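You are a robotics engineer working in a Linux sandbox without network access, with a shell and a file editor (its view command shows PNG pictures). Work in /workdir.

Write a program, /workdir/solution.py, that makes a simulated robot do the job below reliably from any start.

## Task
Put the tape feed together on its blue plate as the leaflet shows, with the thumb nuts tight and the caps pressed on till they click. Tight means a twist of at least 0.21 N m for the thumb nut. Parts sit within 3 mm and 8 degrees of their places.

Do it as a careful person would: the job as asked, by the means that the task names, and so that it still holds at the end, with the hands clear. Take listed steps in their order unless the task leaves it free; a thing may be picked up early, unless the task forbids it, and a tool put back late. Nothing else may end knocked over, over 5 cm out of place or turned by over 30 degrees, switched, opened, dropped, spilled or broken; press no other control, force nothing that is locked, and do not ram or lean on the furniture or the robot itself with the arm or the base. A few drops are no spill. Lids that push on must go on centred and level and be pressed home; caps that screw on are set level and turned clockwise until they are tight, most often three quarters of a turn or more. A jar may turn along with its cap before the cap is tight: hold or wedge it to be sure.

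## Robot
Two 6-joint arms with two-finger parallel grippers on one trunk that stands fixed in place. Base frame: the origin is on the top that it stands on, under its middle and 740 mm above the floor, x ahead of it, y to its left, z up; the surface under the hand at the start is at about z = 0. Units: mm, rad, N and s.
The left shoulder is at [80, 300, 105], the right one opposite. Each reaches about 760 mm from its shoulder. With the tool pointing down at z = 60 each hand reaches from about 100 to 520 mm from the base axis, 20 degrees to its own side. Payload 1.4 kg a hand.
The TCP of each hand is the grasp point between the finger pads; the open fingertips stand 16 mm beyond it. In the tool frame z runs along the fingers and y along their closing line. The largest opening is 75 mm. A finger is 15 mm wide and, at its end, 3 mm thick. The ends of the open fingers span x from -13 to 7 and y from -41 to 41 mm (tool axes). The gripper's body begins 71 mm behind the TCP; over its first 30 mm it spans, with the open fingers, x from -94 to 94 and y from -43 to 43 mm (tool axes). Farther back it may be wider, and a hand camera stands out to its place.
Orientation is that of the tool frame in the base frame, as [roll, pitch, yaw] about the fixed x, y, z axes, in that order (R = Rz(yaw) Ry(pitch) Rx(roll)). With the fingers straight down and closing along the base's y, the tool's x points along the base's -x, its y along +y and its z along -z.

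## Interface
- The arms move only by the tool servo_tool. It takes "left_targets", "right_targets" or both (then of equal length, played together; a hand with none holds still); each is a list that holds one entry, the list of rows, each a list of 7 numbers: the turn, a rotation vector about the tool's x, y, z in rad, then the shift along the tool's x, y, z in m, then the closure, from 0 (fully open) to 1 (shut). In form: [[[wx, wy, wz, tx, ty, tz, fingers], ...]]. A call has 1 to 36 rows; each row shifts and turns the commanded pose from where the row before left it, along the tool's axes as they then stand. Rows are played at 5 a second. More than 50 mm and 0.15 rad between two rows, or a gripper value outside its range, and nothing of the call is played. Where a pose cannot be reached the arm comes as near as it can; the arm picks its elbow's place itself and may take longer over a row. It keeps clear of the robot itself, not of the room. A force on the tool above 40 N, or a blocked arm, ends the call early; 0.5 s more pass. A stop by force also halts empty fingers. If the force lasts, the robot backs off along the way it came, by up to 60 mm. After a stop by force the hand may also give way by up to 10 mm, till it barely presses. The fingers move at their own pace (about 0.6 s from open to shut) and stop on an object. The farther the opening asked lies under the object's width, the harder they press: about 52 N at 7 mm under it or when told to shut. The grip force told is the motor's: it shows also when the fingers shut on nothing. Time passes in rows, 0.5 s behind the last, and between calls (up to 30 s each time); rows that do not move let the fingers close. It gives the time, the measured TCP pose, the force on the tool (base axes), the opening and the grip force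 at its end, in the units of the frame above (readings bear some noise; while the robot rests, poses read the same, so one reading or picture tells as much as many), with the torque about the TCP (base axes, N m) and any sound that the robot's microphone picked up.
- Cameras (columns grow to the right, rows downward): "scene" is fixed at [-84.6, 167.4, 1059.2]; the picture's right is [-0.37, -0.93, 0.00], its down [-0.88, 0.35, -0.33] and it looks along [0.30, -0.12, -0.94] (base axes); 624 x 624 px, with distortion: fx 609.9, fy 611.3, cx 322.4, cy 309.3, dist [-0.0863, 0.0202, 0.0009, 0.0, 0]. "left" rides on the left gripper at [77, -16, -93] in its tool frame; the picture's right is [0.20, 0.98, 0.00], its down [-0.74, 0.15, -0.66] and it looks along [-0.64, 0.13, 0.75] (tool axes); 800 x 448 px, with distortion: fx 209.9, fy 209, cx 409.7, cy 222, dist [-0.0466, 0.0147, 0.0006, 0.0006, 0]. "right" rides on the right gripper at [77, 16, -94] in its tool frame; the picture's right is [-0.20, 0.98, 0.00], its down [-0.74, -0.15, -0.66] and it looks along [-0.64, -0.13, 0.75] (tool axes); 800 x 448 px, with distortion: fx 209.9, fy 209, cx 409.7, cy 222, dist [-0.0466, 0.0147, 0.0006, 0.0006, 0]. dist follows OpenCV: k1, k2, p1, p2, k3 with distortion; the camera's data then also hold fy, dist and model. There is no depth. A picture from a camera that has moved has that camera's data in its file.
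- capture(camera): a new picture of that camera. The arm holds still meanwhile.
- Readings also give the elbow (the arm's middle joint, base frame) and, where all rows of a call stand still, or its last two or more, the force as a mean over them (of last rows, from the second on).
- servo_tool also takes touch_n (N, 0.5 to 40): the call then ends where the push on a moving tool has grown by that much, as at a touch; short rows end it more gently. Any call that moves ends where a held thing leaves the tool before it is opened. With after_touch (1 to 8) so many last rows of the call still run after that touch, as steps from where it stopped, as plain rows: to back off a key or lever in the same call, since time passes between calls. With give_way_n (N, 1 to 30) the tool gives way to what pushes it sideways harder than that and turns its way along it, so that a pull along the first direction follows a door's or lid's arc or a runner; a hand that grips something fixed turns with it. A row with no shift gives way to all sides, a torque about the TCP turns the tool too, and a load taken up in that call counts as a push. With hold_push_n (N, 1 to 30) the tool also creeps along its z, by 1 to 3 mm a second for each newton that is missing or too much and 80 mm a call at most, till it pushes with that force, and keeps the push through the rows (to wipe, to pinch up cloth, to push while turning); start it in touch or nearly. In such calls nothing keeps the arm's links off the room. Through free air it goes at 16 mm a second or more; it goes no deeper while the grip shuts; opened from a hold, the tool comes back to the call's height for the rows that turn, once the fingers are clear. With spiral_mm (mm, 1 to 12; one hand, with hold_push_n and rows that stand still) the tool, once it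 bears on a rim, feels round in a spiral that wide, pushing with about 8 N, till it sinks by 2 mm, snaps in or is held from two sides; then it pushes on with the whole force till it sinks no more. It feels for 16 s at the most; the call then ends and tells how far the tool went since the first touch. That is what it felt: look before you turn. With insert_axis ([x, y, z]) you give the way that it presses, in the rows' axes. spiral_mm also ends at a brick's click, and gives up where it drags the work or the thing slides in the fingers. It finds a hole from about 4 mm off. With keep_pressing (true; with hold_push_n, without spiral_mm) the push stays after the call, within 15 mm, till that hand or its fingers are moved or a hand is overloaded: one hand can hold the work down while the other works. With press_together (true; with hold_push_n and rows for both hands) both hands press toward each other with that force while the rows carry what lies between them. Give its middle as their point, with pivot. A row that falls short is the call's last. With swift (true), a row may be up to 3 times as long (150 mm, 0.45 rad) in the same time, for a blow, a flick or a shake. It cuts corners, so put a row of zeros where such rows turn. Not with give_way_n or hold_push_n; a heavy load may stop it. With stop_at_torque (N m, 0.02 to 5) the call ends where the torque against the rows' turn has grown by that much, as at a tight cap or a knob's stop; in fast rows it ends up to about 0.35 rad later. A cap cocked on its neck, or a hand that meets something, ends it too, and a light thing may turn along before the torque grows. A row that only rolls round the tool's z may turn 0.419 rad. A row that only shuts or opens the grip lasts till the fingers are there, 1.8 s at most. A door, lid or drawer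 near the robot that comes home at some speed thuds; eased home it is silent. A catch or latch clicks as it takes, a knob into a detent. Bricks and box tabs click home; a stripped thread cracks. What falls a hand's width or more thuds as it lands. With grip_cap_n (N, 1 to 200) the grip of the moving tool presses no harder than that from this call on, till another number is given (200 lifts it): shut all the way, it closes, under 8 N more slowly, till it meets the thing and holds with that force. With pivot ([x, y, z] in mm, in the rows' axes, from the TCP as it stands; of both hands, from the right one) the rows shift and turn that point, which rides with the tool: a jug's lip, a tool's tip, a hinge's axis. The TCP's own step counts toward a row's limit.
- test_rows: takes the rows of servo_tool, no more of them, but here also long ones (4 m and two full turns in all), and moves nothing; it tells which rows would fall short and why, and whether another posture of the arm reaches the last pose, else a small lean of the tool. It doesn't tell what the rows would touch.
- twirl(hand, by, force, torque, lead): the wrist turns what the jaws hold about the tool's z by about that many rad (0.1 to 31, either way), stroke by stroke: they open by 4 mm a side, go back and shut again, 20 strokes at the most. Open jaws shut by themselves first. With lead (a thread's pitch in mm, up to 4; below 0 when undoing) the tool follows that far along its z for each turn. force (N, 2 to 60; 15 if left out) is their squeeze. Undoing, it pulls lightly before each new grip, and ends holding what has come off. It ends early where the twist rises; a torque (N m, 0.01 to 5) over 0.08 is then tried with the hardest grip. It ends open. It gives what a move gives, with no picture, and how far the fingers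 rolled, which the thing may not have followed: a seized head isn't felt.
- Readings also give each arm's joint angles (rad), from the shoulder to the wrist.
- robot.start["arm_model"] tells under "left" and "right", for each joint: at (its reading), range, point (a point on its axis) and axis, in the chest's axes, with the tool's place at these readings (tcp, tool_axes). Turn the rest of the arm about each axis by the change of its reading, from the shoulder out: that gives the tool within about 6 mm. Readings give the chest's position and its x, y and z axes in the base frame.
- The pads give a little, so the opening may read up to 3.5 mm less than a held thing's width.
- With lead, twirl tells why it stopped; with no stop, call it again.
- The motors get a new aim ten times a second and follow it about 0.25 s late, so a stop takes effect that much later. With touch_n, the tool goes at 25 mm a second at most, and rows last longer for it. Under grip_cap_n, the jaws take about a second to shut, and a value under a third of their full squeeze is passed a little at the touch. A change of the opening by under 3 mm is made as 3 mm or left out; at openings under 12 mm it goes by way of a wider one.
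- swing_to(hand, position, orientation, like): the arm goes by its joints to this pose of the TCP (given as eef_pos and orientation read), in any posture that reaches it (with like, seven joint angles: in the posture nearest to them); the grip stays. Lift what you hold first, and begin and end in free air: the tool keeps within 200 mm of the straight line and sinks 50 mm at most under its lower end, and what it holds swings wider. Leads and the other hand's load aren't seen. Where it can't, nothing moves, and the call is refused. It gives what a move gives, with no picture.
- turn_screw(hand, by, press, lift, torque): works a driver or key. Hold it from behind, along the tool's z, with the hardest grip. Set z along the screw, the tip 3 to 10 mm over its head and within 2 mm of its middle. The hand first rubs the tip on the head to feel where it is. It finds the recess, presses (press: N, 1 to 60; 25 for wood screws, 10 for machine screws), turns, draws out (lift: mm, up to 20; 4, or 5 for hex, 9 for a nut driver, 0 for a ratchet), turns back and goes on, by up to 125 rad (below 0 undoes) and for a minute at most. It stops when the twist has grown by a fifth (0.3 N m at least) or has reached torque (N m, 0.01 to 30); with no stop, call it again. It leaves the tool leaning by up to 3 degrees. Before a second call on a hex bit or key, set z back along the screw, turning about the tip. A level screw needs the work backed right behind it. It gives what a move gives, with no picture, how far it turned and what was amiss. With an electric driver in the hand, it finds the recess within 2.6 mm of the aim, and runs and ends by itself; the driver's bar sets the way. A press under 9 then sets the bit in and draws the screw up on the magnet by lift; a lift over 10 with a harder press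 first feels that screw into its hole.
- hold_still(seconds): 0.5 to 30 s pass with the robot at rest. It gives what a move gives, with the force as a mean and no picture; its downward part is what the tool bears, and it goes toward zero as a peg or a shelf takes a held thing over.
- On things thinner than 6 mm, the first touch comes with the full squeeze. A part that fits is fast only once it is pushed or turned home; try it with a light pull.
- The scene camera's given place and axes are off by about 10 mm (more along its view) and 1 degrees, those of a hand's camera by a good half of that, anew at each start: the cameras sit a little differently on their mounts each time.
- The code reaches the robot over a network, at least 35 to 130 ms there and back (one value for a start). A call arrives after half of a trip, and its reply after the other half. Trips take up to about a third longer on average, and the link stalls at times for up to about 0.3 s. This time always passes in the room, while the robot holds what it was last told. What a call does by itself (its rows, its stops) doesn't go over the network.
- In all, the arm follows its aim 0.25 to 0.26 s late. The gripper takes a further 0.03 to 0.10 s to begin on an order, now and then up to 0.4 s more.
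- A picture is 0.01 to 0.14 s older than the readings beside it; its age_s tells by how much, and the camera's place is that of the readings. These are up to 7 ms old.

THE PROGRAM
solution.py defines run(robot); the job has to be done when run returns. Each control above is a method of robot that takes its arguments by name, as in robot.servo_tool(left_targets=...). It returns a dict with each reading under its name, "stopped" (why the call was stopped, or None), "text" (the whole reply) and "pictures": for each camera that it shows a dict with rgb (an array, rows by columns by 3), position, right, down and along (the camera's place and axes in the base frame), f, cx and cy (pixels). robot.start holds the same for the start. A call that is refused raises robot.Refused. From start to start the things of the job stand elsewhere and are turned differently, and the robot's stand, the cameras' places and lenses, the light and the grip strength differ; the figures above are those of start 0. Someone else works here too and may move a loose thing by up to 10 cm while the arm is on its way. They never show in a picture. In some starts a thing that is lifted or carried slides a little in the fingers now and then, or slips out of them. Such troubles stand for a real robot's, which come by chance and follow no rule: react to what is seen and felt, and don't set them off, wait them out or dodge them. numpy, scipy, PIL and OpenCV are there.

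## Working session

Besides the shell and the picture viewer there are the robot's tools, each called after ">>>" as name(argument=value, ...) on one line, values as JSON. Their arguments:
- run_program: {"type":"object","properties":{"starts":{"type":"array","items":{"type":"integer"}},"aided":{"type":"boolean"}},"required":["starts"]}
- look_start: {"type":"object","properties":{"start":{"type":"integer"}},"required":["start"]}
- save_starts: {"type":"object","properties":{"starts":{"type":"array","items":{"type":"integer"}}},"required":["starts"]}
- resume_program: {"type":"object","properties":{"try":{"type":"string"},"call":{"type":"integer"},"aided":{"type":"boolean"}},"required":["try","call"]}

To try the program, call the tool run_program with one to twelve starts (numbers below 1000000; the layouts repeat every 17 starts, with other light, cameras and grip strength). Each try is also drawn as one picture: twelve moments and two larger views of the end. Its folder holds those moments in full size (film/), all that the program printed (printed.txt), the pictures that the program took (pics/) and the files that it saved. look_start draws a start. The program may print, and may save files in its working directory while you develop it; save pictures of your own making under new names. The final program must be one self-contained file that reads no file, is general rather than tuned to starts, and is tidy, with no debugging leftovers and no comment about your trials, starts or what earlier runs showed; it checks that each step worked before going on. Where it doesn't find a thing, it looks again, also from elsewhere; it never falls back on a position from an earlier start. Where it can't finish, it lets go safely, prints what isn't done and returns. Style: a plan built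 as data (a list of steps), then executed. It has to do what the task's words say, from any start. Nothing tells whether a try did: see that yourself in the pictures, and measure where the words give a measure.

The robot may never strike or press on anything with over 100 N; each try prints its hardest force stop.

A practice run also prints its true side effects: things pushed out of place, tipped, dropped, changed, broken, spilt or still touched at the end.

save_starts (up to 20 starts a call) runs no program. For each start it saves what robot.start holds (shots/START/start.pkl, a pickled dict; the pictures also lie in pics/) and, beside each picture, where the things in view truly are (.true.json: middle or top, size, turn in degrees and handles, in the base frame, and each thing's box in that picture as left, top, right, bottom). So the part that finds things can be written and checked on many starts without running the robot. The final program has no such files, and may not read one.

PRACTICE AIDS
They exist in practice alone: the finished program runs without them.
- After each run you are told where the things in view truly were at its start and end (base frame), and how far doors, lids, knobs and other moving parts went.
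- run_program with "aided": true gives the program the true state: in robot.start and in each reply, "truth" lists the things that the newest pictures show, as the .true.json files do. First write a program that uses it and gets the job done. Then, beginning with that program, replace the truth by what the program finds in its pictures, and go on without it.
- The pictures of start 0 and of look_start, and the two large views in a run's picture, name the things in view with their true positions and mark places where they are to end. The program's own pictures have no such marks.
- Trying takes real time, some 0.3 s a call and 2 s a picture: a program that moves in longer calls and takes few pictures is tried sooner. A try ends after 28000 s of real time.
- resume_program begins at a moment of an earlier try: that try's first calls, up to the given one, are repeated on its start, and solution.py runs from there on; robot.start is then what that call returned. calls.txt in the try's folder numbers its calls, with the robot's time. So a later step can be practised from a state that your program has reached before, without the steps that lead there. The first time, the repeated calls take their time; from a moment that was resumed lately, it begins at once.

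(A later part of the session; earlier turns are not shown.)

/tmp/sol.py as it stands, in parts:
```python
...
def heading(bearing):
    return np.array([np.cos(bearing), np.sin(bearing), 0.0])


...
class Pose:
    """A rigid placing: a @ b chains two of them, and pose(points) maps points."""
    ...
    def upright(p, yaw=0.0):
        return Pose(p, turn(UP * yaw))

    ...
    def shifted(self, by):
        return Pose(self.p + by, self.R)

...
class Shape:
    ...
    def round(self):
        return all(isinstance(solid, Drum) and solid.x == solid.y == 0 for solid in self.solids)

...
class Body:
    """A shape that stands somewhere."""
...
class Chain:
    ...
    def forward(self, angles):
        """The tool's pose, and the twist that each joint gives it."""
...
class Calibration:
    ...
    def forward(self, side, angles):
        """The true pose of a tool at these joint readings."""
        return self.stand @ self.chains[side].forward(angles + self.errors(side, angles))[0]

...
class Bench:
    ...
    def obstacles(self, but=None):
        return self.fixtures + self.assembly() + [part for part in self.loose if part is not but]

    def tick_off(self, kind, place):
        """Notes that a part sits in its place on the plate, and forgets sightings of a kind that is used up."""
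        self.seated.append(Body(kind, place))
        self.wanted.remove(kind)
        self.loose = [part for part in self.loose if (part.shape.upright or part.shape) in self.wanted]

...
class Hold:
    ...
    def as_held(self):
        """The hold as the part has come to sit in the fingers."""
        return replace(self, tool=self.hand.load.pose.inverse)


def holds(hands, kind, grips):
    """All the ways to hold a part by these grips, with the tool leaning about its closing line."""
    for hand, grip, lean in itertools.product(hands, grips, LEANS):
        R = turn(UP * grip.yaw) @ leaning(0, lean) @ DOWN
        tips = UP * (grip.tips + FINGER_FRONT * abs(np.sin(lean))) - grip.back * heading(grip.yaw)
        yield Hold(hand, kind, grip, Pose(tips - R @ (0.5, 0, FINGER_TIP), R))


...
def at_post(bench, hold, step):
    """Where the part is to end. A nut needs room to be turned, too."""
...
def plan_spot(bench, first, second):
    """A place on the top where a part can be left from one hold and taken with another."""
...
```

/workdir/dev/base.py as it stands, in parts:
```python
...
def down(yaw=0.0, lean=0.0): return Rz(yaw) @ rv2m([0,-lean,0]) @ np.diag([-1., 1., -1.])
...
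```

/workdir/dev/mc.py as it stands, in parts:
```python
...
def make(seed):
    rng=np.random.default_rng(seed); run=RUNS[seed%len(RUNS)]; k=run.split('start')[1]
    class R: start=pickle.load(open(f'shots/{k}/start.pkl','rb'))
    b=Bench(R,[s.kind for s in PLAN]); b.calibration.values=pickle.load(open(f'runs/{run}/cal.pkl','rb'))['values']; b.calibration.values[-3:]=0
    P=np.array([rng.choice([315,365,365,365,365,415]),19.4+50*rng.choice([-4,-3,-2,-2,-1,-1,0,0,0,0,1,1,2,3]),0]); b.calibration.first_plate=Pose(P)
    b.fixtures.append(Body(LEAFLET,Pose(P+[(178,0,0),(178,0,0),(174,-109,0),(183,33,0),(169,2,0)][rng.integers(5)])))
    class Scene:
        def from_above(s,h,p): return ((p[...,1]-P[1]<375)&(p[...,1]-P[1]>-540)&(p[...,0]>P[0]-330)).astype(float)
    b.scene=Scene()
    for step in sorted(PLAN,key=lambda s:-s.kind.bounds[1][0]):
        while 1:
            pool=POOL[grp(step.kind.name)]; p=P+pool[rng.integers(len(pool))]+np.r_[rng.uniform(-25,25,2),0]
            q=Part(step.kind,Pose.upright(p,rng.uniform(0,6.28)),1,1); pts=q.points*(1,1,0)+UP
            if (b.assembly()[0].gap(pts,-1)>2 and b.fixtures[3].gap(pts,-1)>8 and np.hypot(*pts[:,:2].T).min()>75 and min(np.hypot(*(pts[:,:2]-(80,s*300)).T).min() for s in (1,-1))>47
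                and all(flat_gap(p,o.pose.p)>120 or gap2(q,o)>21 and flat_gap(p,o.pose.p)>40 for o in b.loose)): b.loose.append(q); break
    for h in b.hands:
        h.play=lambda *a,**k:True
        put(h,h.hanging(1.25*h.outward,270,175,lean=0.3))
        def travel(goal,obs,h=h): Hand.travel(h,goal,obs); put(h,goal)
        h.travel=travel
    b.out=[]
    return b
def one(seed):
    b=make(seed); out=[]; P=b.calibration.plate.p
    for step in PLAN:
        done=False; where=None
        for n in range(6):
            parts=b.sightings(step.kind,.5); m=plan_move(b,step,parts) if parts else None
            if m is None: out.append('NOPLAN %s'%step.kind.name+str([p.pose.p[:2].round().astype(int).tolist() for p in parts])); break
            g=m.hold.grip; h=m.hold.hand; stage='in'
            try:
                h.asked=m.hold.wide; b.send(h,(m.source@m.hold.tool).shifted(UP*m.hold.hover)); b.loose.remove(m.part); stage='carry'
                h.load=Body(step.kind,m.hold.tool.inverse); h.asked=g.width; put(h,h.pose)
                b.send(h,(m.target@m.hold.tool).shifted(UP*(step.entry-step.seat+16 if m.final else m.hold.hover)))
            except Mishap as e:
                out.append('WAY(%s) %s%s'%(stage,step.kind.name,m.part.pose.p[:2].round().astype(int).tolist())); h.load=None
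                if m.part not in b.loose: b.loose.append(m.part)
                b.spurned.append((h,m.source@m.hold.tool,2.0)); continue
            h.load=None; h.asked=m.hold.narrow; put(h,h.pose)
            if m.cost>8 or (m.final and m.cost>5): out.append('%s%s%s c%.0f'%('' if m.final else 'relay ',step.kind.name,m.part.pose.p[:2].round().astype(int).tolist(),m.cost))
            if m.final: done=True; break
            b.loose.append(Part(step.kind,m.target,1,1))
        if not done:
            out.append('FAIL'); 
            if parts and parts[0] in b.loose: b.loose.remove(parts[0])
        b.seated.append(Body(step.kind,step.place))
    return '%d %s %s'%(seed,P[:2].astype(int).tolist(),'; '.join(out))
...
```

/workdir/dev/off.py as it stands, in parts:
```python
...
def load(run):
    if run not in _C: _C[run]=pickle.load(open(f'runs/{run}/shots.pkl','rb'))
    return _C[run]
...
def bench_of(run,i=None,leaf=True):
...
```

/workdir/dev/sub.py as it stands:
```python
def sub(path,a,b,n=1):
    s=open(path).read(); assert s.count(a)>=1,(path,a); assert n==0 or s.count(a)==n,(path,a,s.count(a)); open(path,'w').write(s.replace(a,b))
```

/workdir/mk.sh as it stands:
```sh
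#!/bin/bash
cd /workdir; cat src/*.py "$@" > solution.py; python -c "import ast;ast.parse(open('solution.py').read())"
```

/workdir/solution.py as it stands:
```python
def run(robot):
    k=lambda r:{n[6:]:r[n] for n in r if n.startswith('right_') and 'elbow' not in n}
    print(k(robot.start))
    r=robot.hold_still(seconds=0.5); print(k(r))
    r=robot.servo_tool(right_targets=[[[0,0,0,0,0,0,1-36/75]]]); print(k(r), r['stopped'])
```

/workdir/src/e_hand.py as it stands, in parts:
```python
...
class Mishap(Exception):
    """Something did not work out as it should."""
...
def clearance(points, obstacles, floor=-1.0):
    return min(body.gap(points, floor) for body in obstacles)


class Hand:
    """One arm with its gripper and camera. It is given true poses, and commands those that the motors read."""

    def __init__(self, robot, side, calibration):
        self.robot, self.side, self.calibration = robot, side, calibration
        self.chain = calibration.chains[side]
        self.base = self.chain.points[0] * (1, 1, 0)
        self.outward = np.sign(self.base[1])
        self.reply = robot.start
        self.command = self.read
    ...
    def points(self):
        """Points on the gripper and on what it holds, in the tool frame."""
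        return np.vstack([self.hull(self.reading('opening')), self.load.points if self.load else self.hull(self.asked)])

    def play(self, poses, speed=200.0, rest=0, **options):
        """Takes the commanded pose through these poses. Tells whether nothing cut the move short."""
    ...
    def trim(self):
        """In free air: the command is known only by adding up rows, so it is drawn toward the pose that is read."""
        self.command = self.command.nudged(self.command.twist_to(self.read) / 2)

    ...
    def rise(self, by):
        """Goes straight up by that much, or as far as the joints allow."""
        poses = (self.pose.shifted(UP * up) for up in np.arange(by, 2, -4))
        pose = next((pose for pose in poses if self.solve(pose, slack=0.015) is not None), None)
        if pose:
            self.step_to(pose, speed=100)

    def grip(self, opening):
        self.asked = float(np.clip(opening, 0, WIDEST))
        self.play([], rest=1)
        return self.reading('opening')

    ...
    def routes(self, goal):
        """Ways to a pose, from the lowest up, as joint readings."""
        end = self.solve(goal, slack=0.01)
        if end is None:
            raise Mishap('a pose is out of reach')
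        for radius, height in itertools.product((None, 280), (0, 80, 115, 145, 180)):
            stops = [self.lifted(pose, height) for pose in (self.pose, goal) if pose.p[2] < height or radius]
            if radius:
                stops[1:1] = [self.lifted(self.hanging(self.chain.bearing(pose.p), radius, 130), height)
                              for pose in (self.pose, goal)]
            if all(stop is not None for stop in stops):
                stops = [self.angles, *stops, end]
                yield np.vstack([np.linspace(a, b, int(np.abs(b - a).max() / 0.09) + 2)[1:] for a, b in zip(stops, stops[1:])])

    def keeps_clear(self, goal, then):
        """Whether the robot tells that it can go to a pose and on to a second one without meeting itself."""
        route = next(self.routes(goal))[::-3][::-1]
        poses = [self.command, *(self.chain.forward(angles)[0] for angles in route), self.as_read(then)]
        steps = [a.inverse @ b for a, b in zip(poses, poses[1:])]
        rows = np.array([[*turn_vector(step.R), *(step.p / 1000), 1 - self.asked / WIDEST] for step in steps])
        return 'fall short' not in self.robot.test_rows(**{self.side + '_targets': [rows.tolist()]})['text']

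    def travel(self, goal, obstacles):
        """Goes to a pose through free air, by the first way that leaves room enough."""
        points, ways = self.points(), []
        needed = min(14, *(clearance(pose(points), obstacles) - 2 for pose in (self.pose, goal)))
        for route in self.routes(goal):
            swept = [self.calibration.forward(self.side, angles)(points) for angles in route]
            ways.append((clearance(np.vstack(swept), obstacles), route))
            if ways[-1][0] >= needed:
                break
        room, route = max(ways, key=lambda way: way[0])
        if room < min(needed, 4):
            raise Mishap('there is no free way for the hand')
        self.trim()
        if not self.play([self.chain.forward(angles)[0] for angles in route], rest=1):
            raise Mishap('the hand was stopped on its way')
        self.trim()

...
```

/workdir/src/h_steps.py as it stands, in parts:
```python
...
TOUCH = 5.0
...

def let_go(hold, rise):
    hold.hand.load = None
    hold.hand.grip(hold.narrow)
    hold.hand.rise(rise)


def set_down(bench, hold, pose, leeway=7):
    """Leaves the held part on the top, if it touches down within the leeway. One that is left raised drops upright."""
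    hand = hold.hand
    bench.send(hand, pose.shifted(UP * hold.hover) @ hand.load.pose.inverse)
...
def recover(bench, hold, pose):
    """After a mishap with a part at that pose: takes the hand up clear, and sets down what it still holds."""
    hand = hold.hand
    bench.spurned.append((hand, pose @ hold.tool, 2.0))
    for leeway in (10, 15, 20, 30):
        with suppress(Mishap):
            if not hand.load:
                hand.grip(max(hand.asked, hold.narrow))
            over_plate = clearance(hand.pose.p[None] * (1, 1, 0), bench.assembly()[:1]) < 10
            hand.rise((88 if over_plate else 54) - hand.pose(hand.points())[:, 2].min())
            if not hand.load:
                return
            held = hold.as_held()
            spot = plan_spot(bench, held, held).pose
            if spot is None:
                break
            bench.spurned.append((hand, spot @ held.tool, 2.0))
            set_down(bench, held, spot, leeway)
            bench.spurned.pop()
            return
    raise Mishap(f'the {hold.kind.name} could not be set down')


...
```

View /workdir/runs/031_start29/film.png

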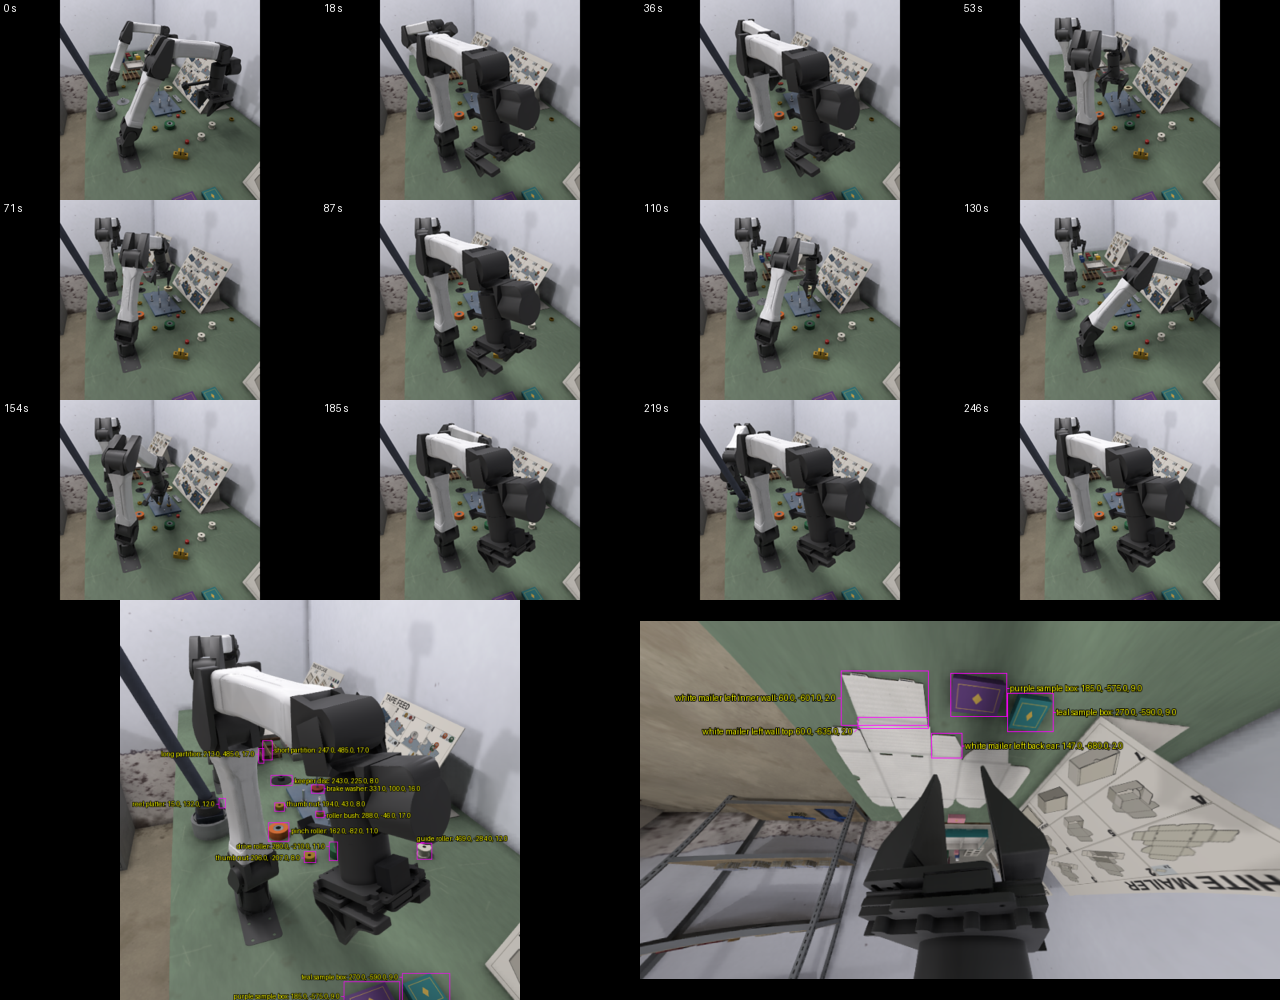

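```bash
cd /workdir && cat > /tmp/p3.py <<'EOF'
import sys; sys.path.insert(0,'dev')
from sub import sub
E='src/e_hand.py'; H='src/h_steps.py'
sub(E,'''class Hand:
''','''def spaced(stops):
    """The joint readings on the way from the first stop through all the others, in short steps."""
    return np.vstack([np.linspace(a, b, int(np.abs(b - a).max() / 0.09) + 2)[1:] for a, b in zip(stops, stops[1:])])


class Hand:
''')
sub(E,'''        """Ways to a pose, from the lowest up, as joint readings."""''','''        """Ways to a pose, from the lowest up, as the joint readings at their stops."""''')
sub(E,'''                stops = [self.angles, *stops, end]
                yield np.vstack([np.linspace(a, b, int(np.abs(b - a).max() / 0.09) + 2)[1:] for a, b in zip(stops, stops[1:])])
''','''                yield np.array([self.angles, *stops, end])

    def bend(self, stops, lack):
        """Pushes the stops of a way about, and keeps each change that leaves it lacking less room."""
        dice, way = np.random.default_rng(0), np.vstack([stops[0], spaced(stops)])
        stops = way[np.linspace(0, len(way) - 1, 7).round().astype(int)]
        least = lack(stops)
        for _ in range(600):
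            if least < 4:
                break
            trial, first = stops.copy(), dice.integers(1, 6)
            trial[first:min(first + dice.integers(1, 4), 6)] += dice.normal(0, 0.15, 6) * (dice.random(6) < 0.5)
            if min(map(self.slack, trial[1:-1])) > 0.03 and (lacking := lack(trial)) < least:
                stops, least = trial, lacking
        return stops
''')
sub(E,"route = next(self.routes(goal))[::-3][::-1]","route = spaced(next(self.routes(goal)))[::-3][::-1]")
sub(E,'''        for route in self.routes(goal):
            swept = [self.calibration.forward(self.side, angles)(points) for angles in route]
            ways.append((clearance(np.vstack(swept), obstacles), route))
            if ways[-1][0] >= needed:
                break
        room, route = max(ways, key=lambda way: way[0])
        if room < min(needed, 4):
            raise Mishap('there is no free way for the hand')
        self.trim()
        if not self.play([self.chain.forward(angles)[0] for angles in route], rest=1):
''','''
        def rooms(stops):
            return np.array([clearance(self.calibration.forward(self.side, angles)(points), obstacles) for angles in spaced(stops)])

        def lack(stops):
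            return (np.maximum(needed - rooms(stops), 0) ** 2).sum()

        for stops in self.routes(goal):
            ways.append((lack(stops), stops))
            if ways[-1][0] == 0:
                break
        stops = min(ways, key=lambda way: way[0])[1]
        if rooms(stops).min() < needed - 4:
            stops = self.bend(stops, lack)
        if rooms(stops).min() < min(needed - 4, 4):
            raise Mishap('there is no free way for the hand')
        self.trim()
        if not self.play([self.chain.forward(angles)[0] for angles in spaced(stops)], rest=1):
''')
sub(H,'''def let_go(hold, rise):
    hold.hand.load = None
    hold.hand.grip(hold.narrow)
    hold.hand.rise(rise)
''','''def let_go(hold, rise):
    """Eases off the push, opens the fingers and takes them up."""
    hand = hold.hand
    hand.load = None
    if hand.push > 2 * TOUCH:
        hand.play([hand.command.shifted(UP * (hand.push - TOUCH) / 3)], speed=40)
    hand.grip(hold.narrow)
    hand.rise(rise)
''')
EOF
python /tmp/p3.py
cat > dev/t44.py <<'EOF'
from off import *
from mc import put
run='031_start29'; b=bench_of(run,40); e=E(run,40); h=b.hands[0]
h.reply=dict(h.reply,**e.e['reply']); h.command=h.read; h.asked=15; h.load=Body(PLATTER,Pose(*e.e['load'][1:]))
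hold=next(x for x in holds([h],PLATTER,PLATTER.grips)).as_held(); step=PLAN[3]
pose=at_post(b,hold,step).pose; goal=pose.shifted(UP*(step.entry-step.seat+16))@h.load.pose.inverse
obs=b.obstacles()+[LOW_AIR]; pts=h.points()
for s in h.routes(goal): print(np.array([clearance(b.calibration.forward('left',a)(pts),obs) for a in spaced(s)]).round())
got=[]; h.play=lambda poses,**k: got.append(poses) or True
t=time.process_time(); h.travel(goal,obs); print(time.process_time()-t)
for p in got[0]: print(p.p,'%.2f %.2f'%(p.yaw,np.pi-p.tilt),'%.1f'%clearance(p(pts),obs))
EOF
python dev/t44.py
```

```text
[ 15.  11. -17. -18. -14. -15.  15.  20.  20.  20.  20.  20.  20.  20.  20.  20.]
[ 19.  20.  11. -17. -18. -14. -15.  14.  20.  20.  20.  20.  20.  20.  20.  20.  20.]
[ 20.  20.  20.  20.  11. -17. -18. -13. -14.  14.  20.  20.  20.  20.  20.  20.  20.  20.  20.  20.]
[ 20.  20.  20.  20.  20.  12. -16. -16. -12. -12.  12.  20.  20.  20.  20.  20.  20.  20.  20.  20.  20.]
[20. 20. 20. 20. 20. 20. -5. -9. -4. -4.  7. 20. 20. 20. 20. 20. 20. 20. 20. 20. 20. 20.]
[  8.  17.  20.  20.   9.  -2. -12. -18. -23. -23. -24. -24. -23. -16.   1.  20.  20.  20.  20.  20.  20.  20.  20.  20.  20.  20.  20.  20.  20.]
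[ 19.  20.  20.  20.   9.  -2. -12. -18. -22. -23. -24. -24. -23. -16.   1.  20.  20.  20.  20.  20.  20.  20.  20.  20.  20.  20.  20.  20.  20.]
[ 20.  20.  20.  20.  20.  20.  10.  -2. -12. -18. -22. -23. -24. -24. -23. -16.   1.  20.  20.  20.  20.  20.  20.  20.  20.  20.  20.  20.  20.  20.  20.]
[ 20.  20.  20.  20.  20.  20.  20.  10.  -2. -12. -18. -22. -23. -24. -24. -23. -17.   8.  20.  20.  20.  20.  20.  20.  20.  20.  20.  20.  20.  20.  20.  20.]
[ 20.  20.  20.  20.  20.  20.  20.  18.   6.  -6. -16. -23. -23. -22. -24. -22. -17.   8.  20.  20.  20.  20.  20.  20.  20.  20.  20.  20.  20.  20.  20.  20.  20.  20.]
0.6383900999999998
[ 13.55 125.13 102.51] -2.89 0.09 20.0
[ 13.75 123.55 132.05] -2.91 0.14 20.0
[ 15.85 125.74 161.42] -2.92 0.19 20.0
[ 19.85 131.6  190.04] -2.93 0.24 20.0
[ 30.98 124.03 200.83] -2.78 0.29 20.0
[ 43.16 117.48 211.81] -2.63 0.33 20.0
[ 56.27 112.09 222.98] -2.48 0.38 20.0
[ 68.78 113.33 219.62] -2.36 0.36 20.0
[ 81.03 115.36 216.34] -2.24 0.35 20.0
[ 92.96 118.15 213.15] -2.11 0.33 20.0
[104.55 121.65 210.06] -1.99 0.32 20.0
[115.76 125.82 207.06] -1.87 0.30 20.0
[126.57 130.61 204.15] -1.75 0.29 20.0
[136.96 135.98 201.33] -1.63 0.27 20.0
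[146.91 141.89 198.6 ] -1.51 0.26 20.0
[156.41 148.3  195.96] -1.39 0.25 20.0
[167.4  142.11 190.86] -1.35 0.20 20.0
[178.75 136.49 184.72] -1.31 0.15 20.0
[190.39 131.53 177.52] -1.27 0.11 20.0
[202.23 127.31 169.27] -1.24 0.06 20.0
[214.17 123.9  159.97] -1.20 0.02 20.0
[226.12 121.37 149.66] -1.16 0.04 20.0
[239.84 108.55 158.66] -1.09 0.03 20.0
[253.81  96.48 167.81] -1.02 0.07 20.0
[267.99  85.19 177.09] -0.94 0.12 20.0
[282.33  74.69 186.5 ] -0.87 0.16 20.0
[300.54  80.27 162.35] -0.78 0.11 20.0
[317.35  88.44 137.38] -0.68 0.05 20.0
[332.41  99.02 111.72] -0.59 0.01 17.5
```

```bash
cd /workdir && cat > /tmp/p4.py <<'EOF'
import sys; sys.path.insert(0,'dev')
from sub import sub
E='src/e_hand.py'; H='src/h_steps.py'
sub(E,"if rooms(stops).min() < needed - 4:","if rooms(stops).min() < min(needed - 2, 10):")
sub(E,"if rooms(stops).min() < min(needed - 4, 4):","if rooms(stops).min() < min(needed - 2, 4):")
sub(H,'''            held = hold.as_held()
            spot = plan_spot(bench, held, held).pose
            if spot is None:
                break
''','''            held, part = hold.as_held(), hand.pose @ hand.load.pose
            spot = (leeway < 30 and plan_spot(bench, held, held).pose) or Pose.upright(part.p * (1, 1, 0), part.yaw)
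''')
sub(H,'''    """After a mishap with a part at that pose: takes the hand up clear, and sets down what it still holds."""
''','''    """After a mishap with a part at that pose: takes the hand up clear, and sets down what it still holds.

    That goes to a free spot or, failing that, straight down.
    """
''')
# MC: parts shoved by up to 10 cm
sub('dev/mc.py',"np.r_[rng.uniform(-25,25,2),0]","np.r_[rng.uniform(-25,25,2),0]+(rng.random()<SHOVE)*rng.uniform(50,100)*heading(rng.uniform(0,6.28))")
sub('dev/mc.py',"POOL={}","POOL={}; SHOVE=float(os.environ.get('SHOVE',0))")
sub('dev/mc.py',"        b.seated.append(Body(step.kind,step.place))","        b.tick_off(step.kind,step.place)")
EOF
python /tmp/p4.py; nproc; (SHOVE=0.5 timeout 560 python dev/mc.py 300 350 > /tmp/mc.txt 2>&1; cut -c1-250 /tmp/mc.txt)
```

```text
2
300 [315, 19] 
301 [365, -30] 
302 [365, 69] NOPLAN bridge[[658, -276]]; FAIL
303 [365, -80] 
304 [365, 19] 
305 [365, 69] 
306 [365, -180] relay bush[669, -459] c10
307 [415, 19] 
308 [365, 19] 
309 [365, -80] 
310 [315, 19] 
311 [365, -80] 
312 [315, 19] 
313 [365, 19] 
314 [365, 119] 
315 [365, 69] 
316 [315, 169] 
317 [365, 169] 
318 [315, 169] 
319 [415, -80] 
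320 [365, 69] 
321 [365, 19] 
322 [315, -30] 
323 [365, -80] 
324 [365, -80] 
325 [315, 19] 
326 [365, -180] 
327 [365, 19] 
328 [365, 119] 
329 [365, -80] 
330 [365, 169] 
331 [315, -30] 
332 [365, -130] 
333 [365, 119] 
334 [365, 19] 
335 [315, -30] 
336 [365, 169] 
337 [365, -180] 
338 [365, 69] 
339 [315, -30] 
340 [315, 69] 
341 [415, 19] NOPLAN bush[[714, -307]]; FAIL; relay tape guide[514, -57] c10
342 [365, 19] 
343 [315, 69] 
344 [365, 19] 
345 [365, 19] 
346 [365, -80] 
347 [365, -80] 
348 [365, -80] 
349 [365, -30] 
```

```bash
cd /workdir && ./mk.sh dev/trace.py && rm -rf old/src_run030 && cp -r src old/src_run033
```

```text
(no output)
```

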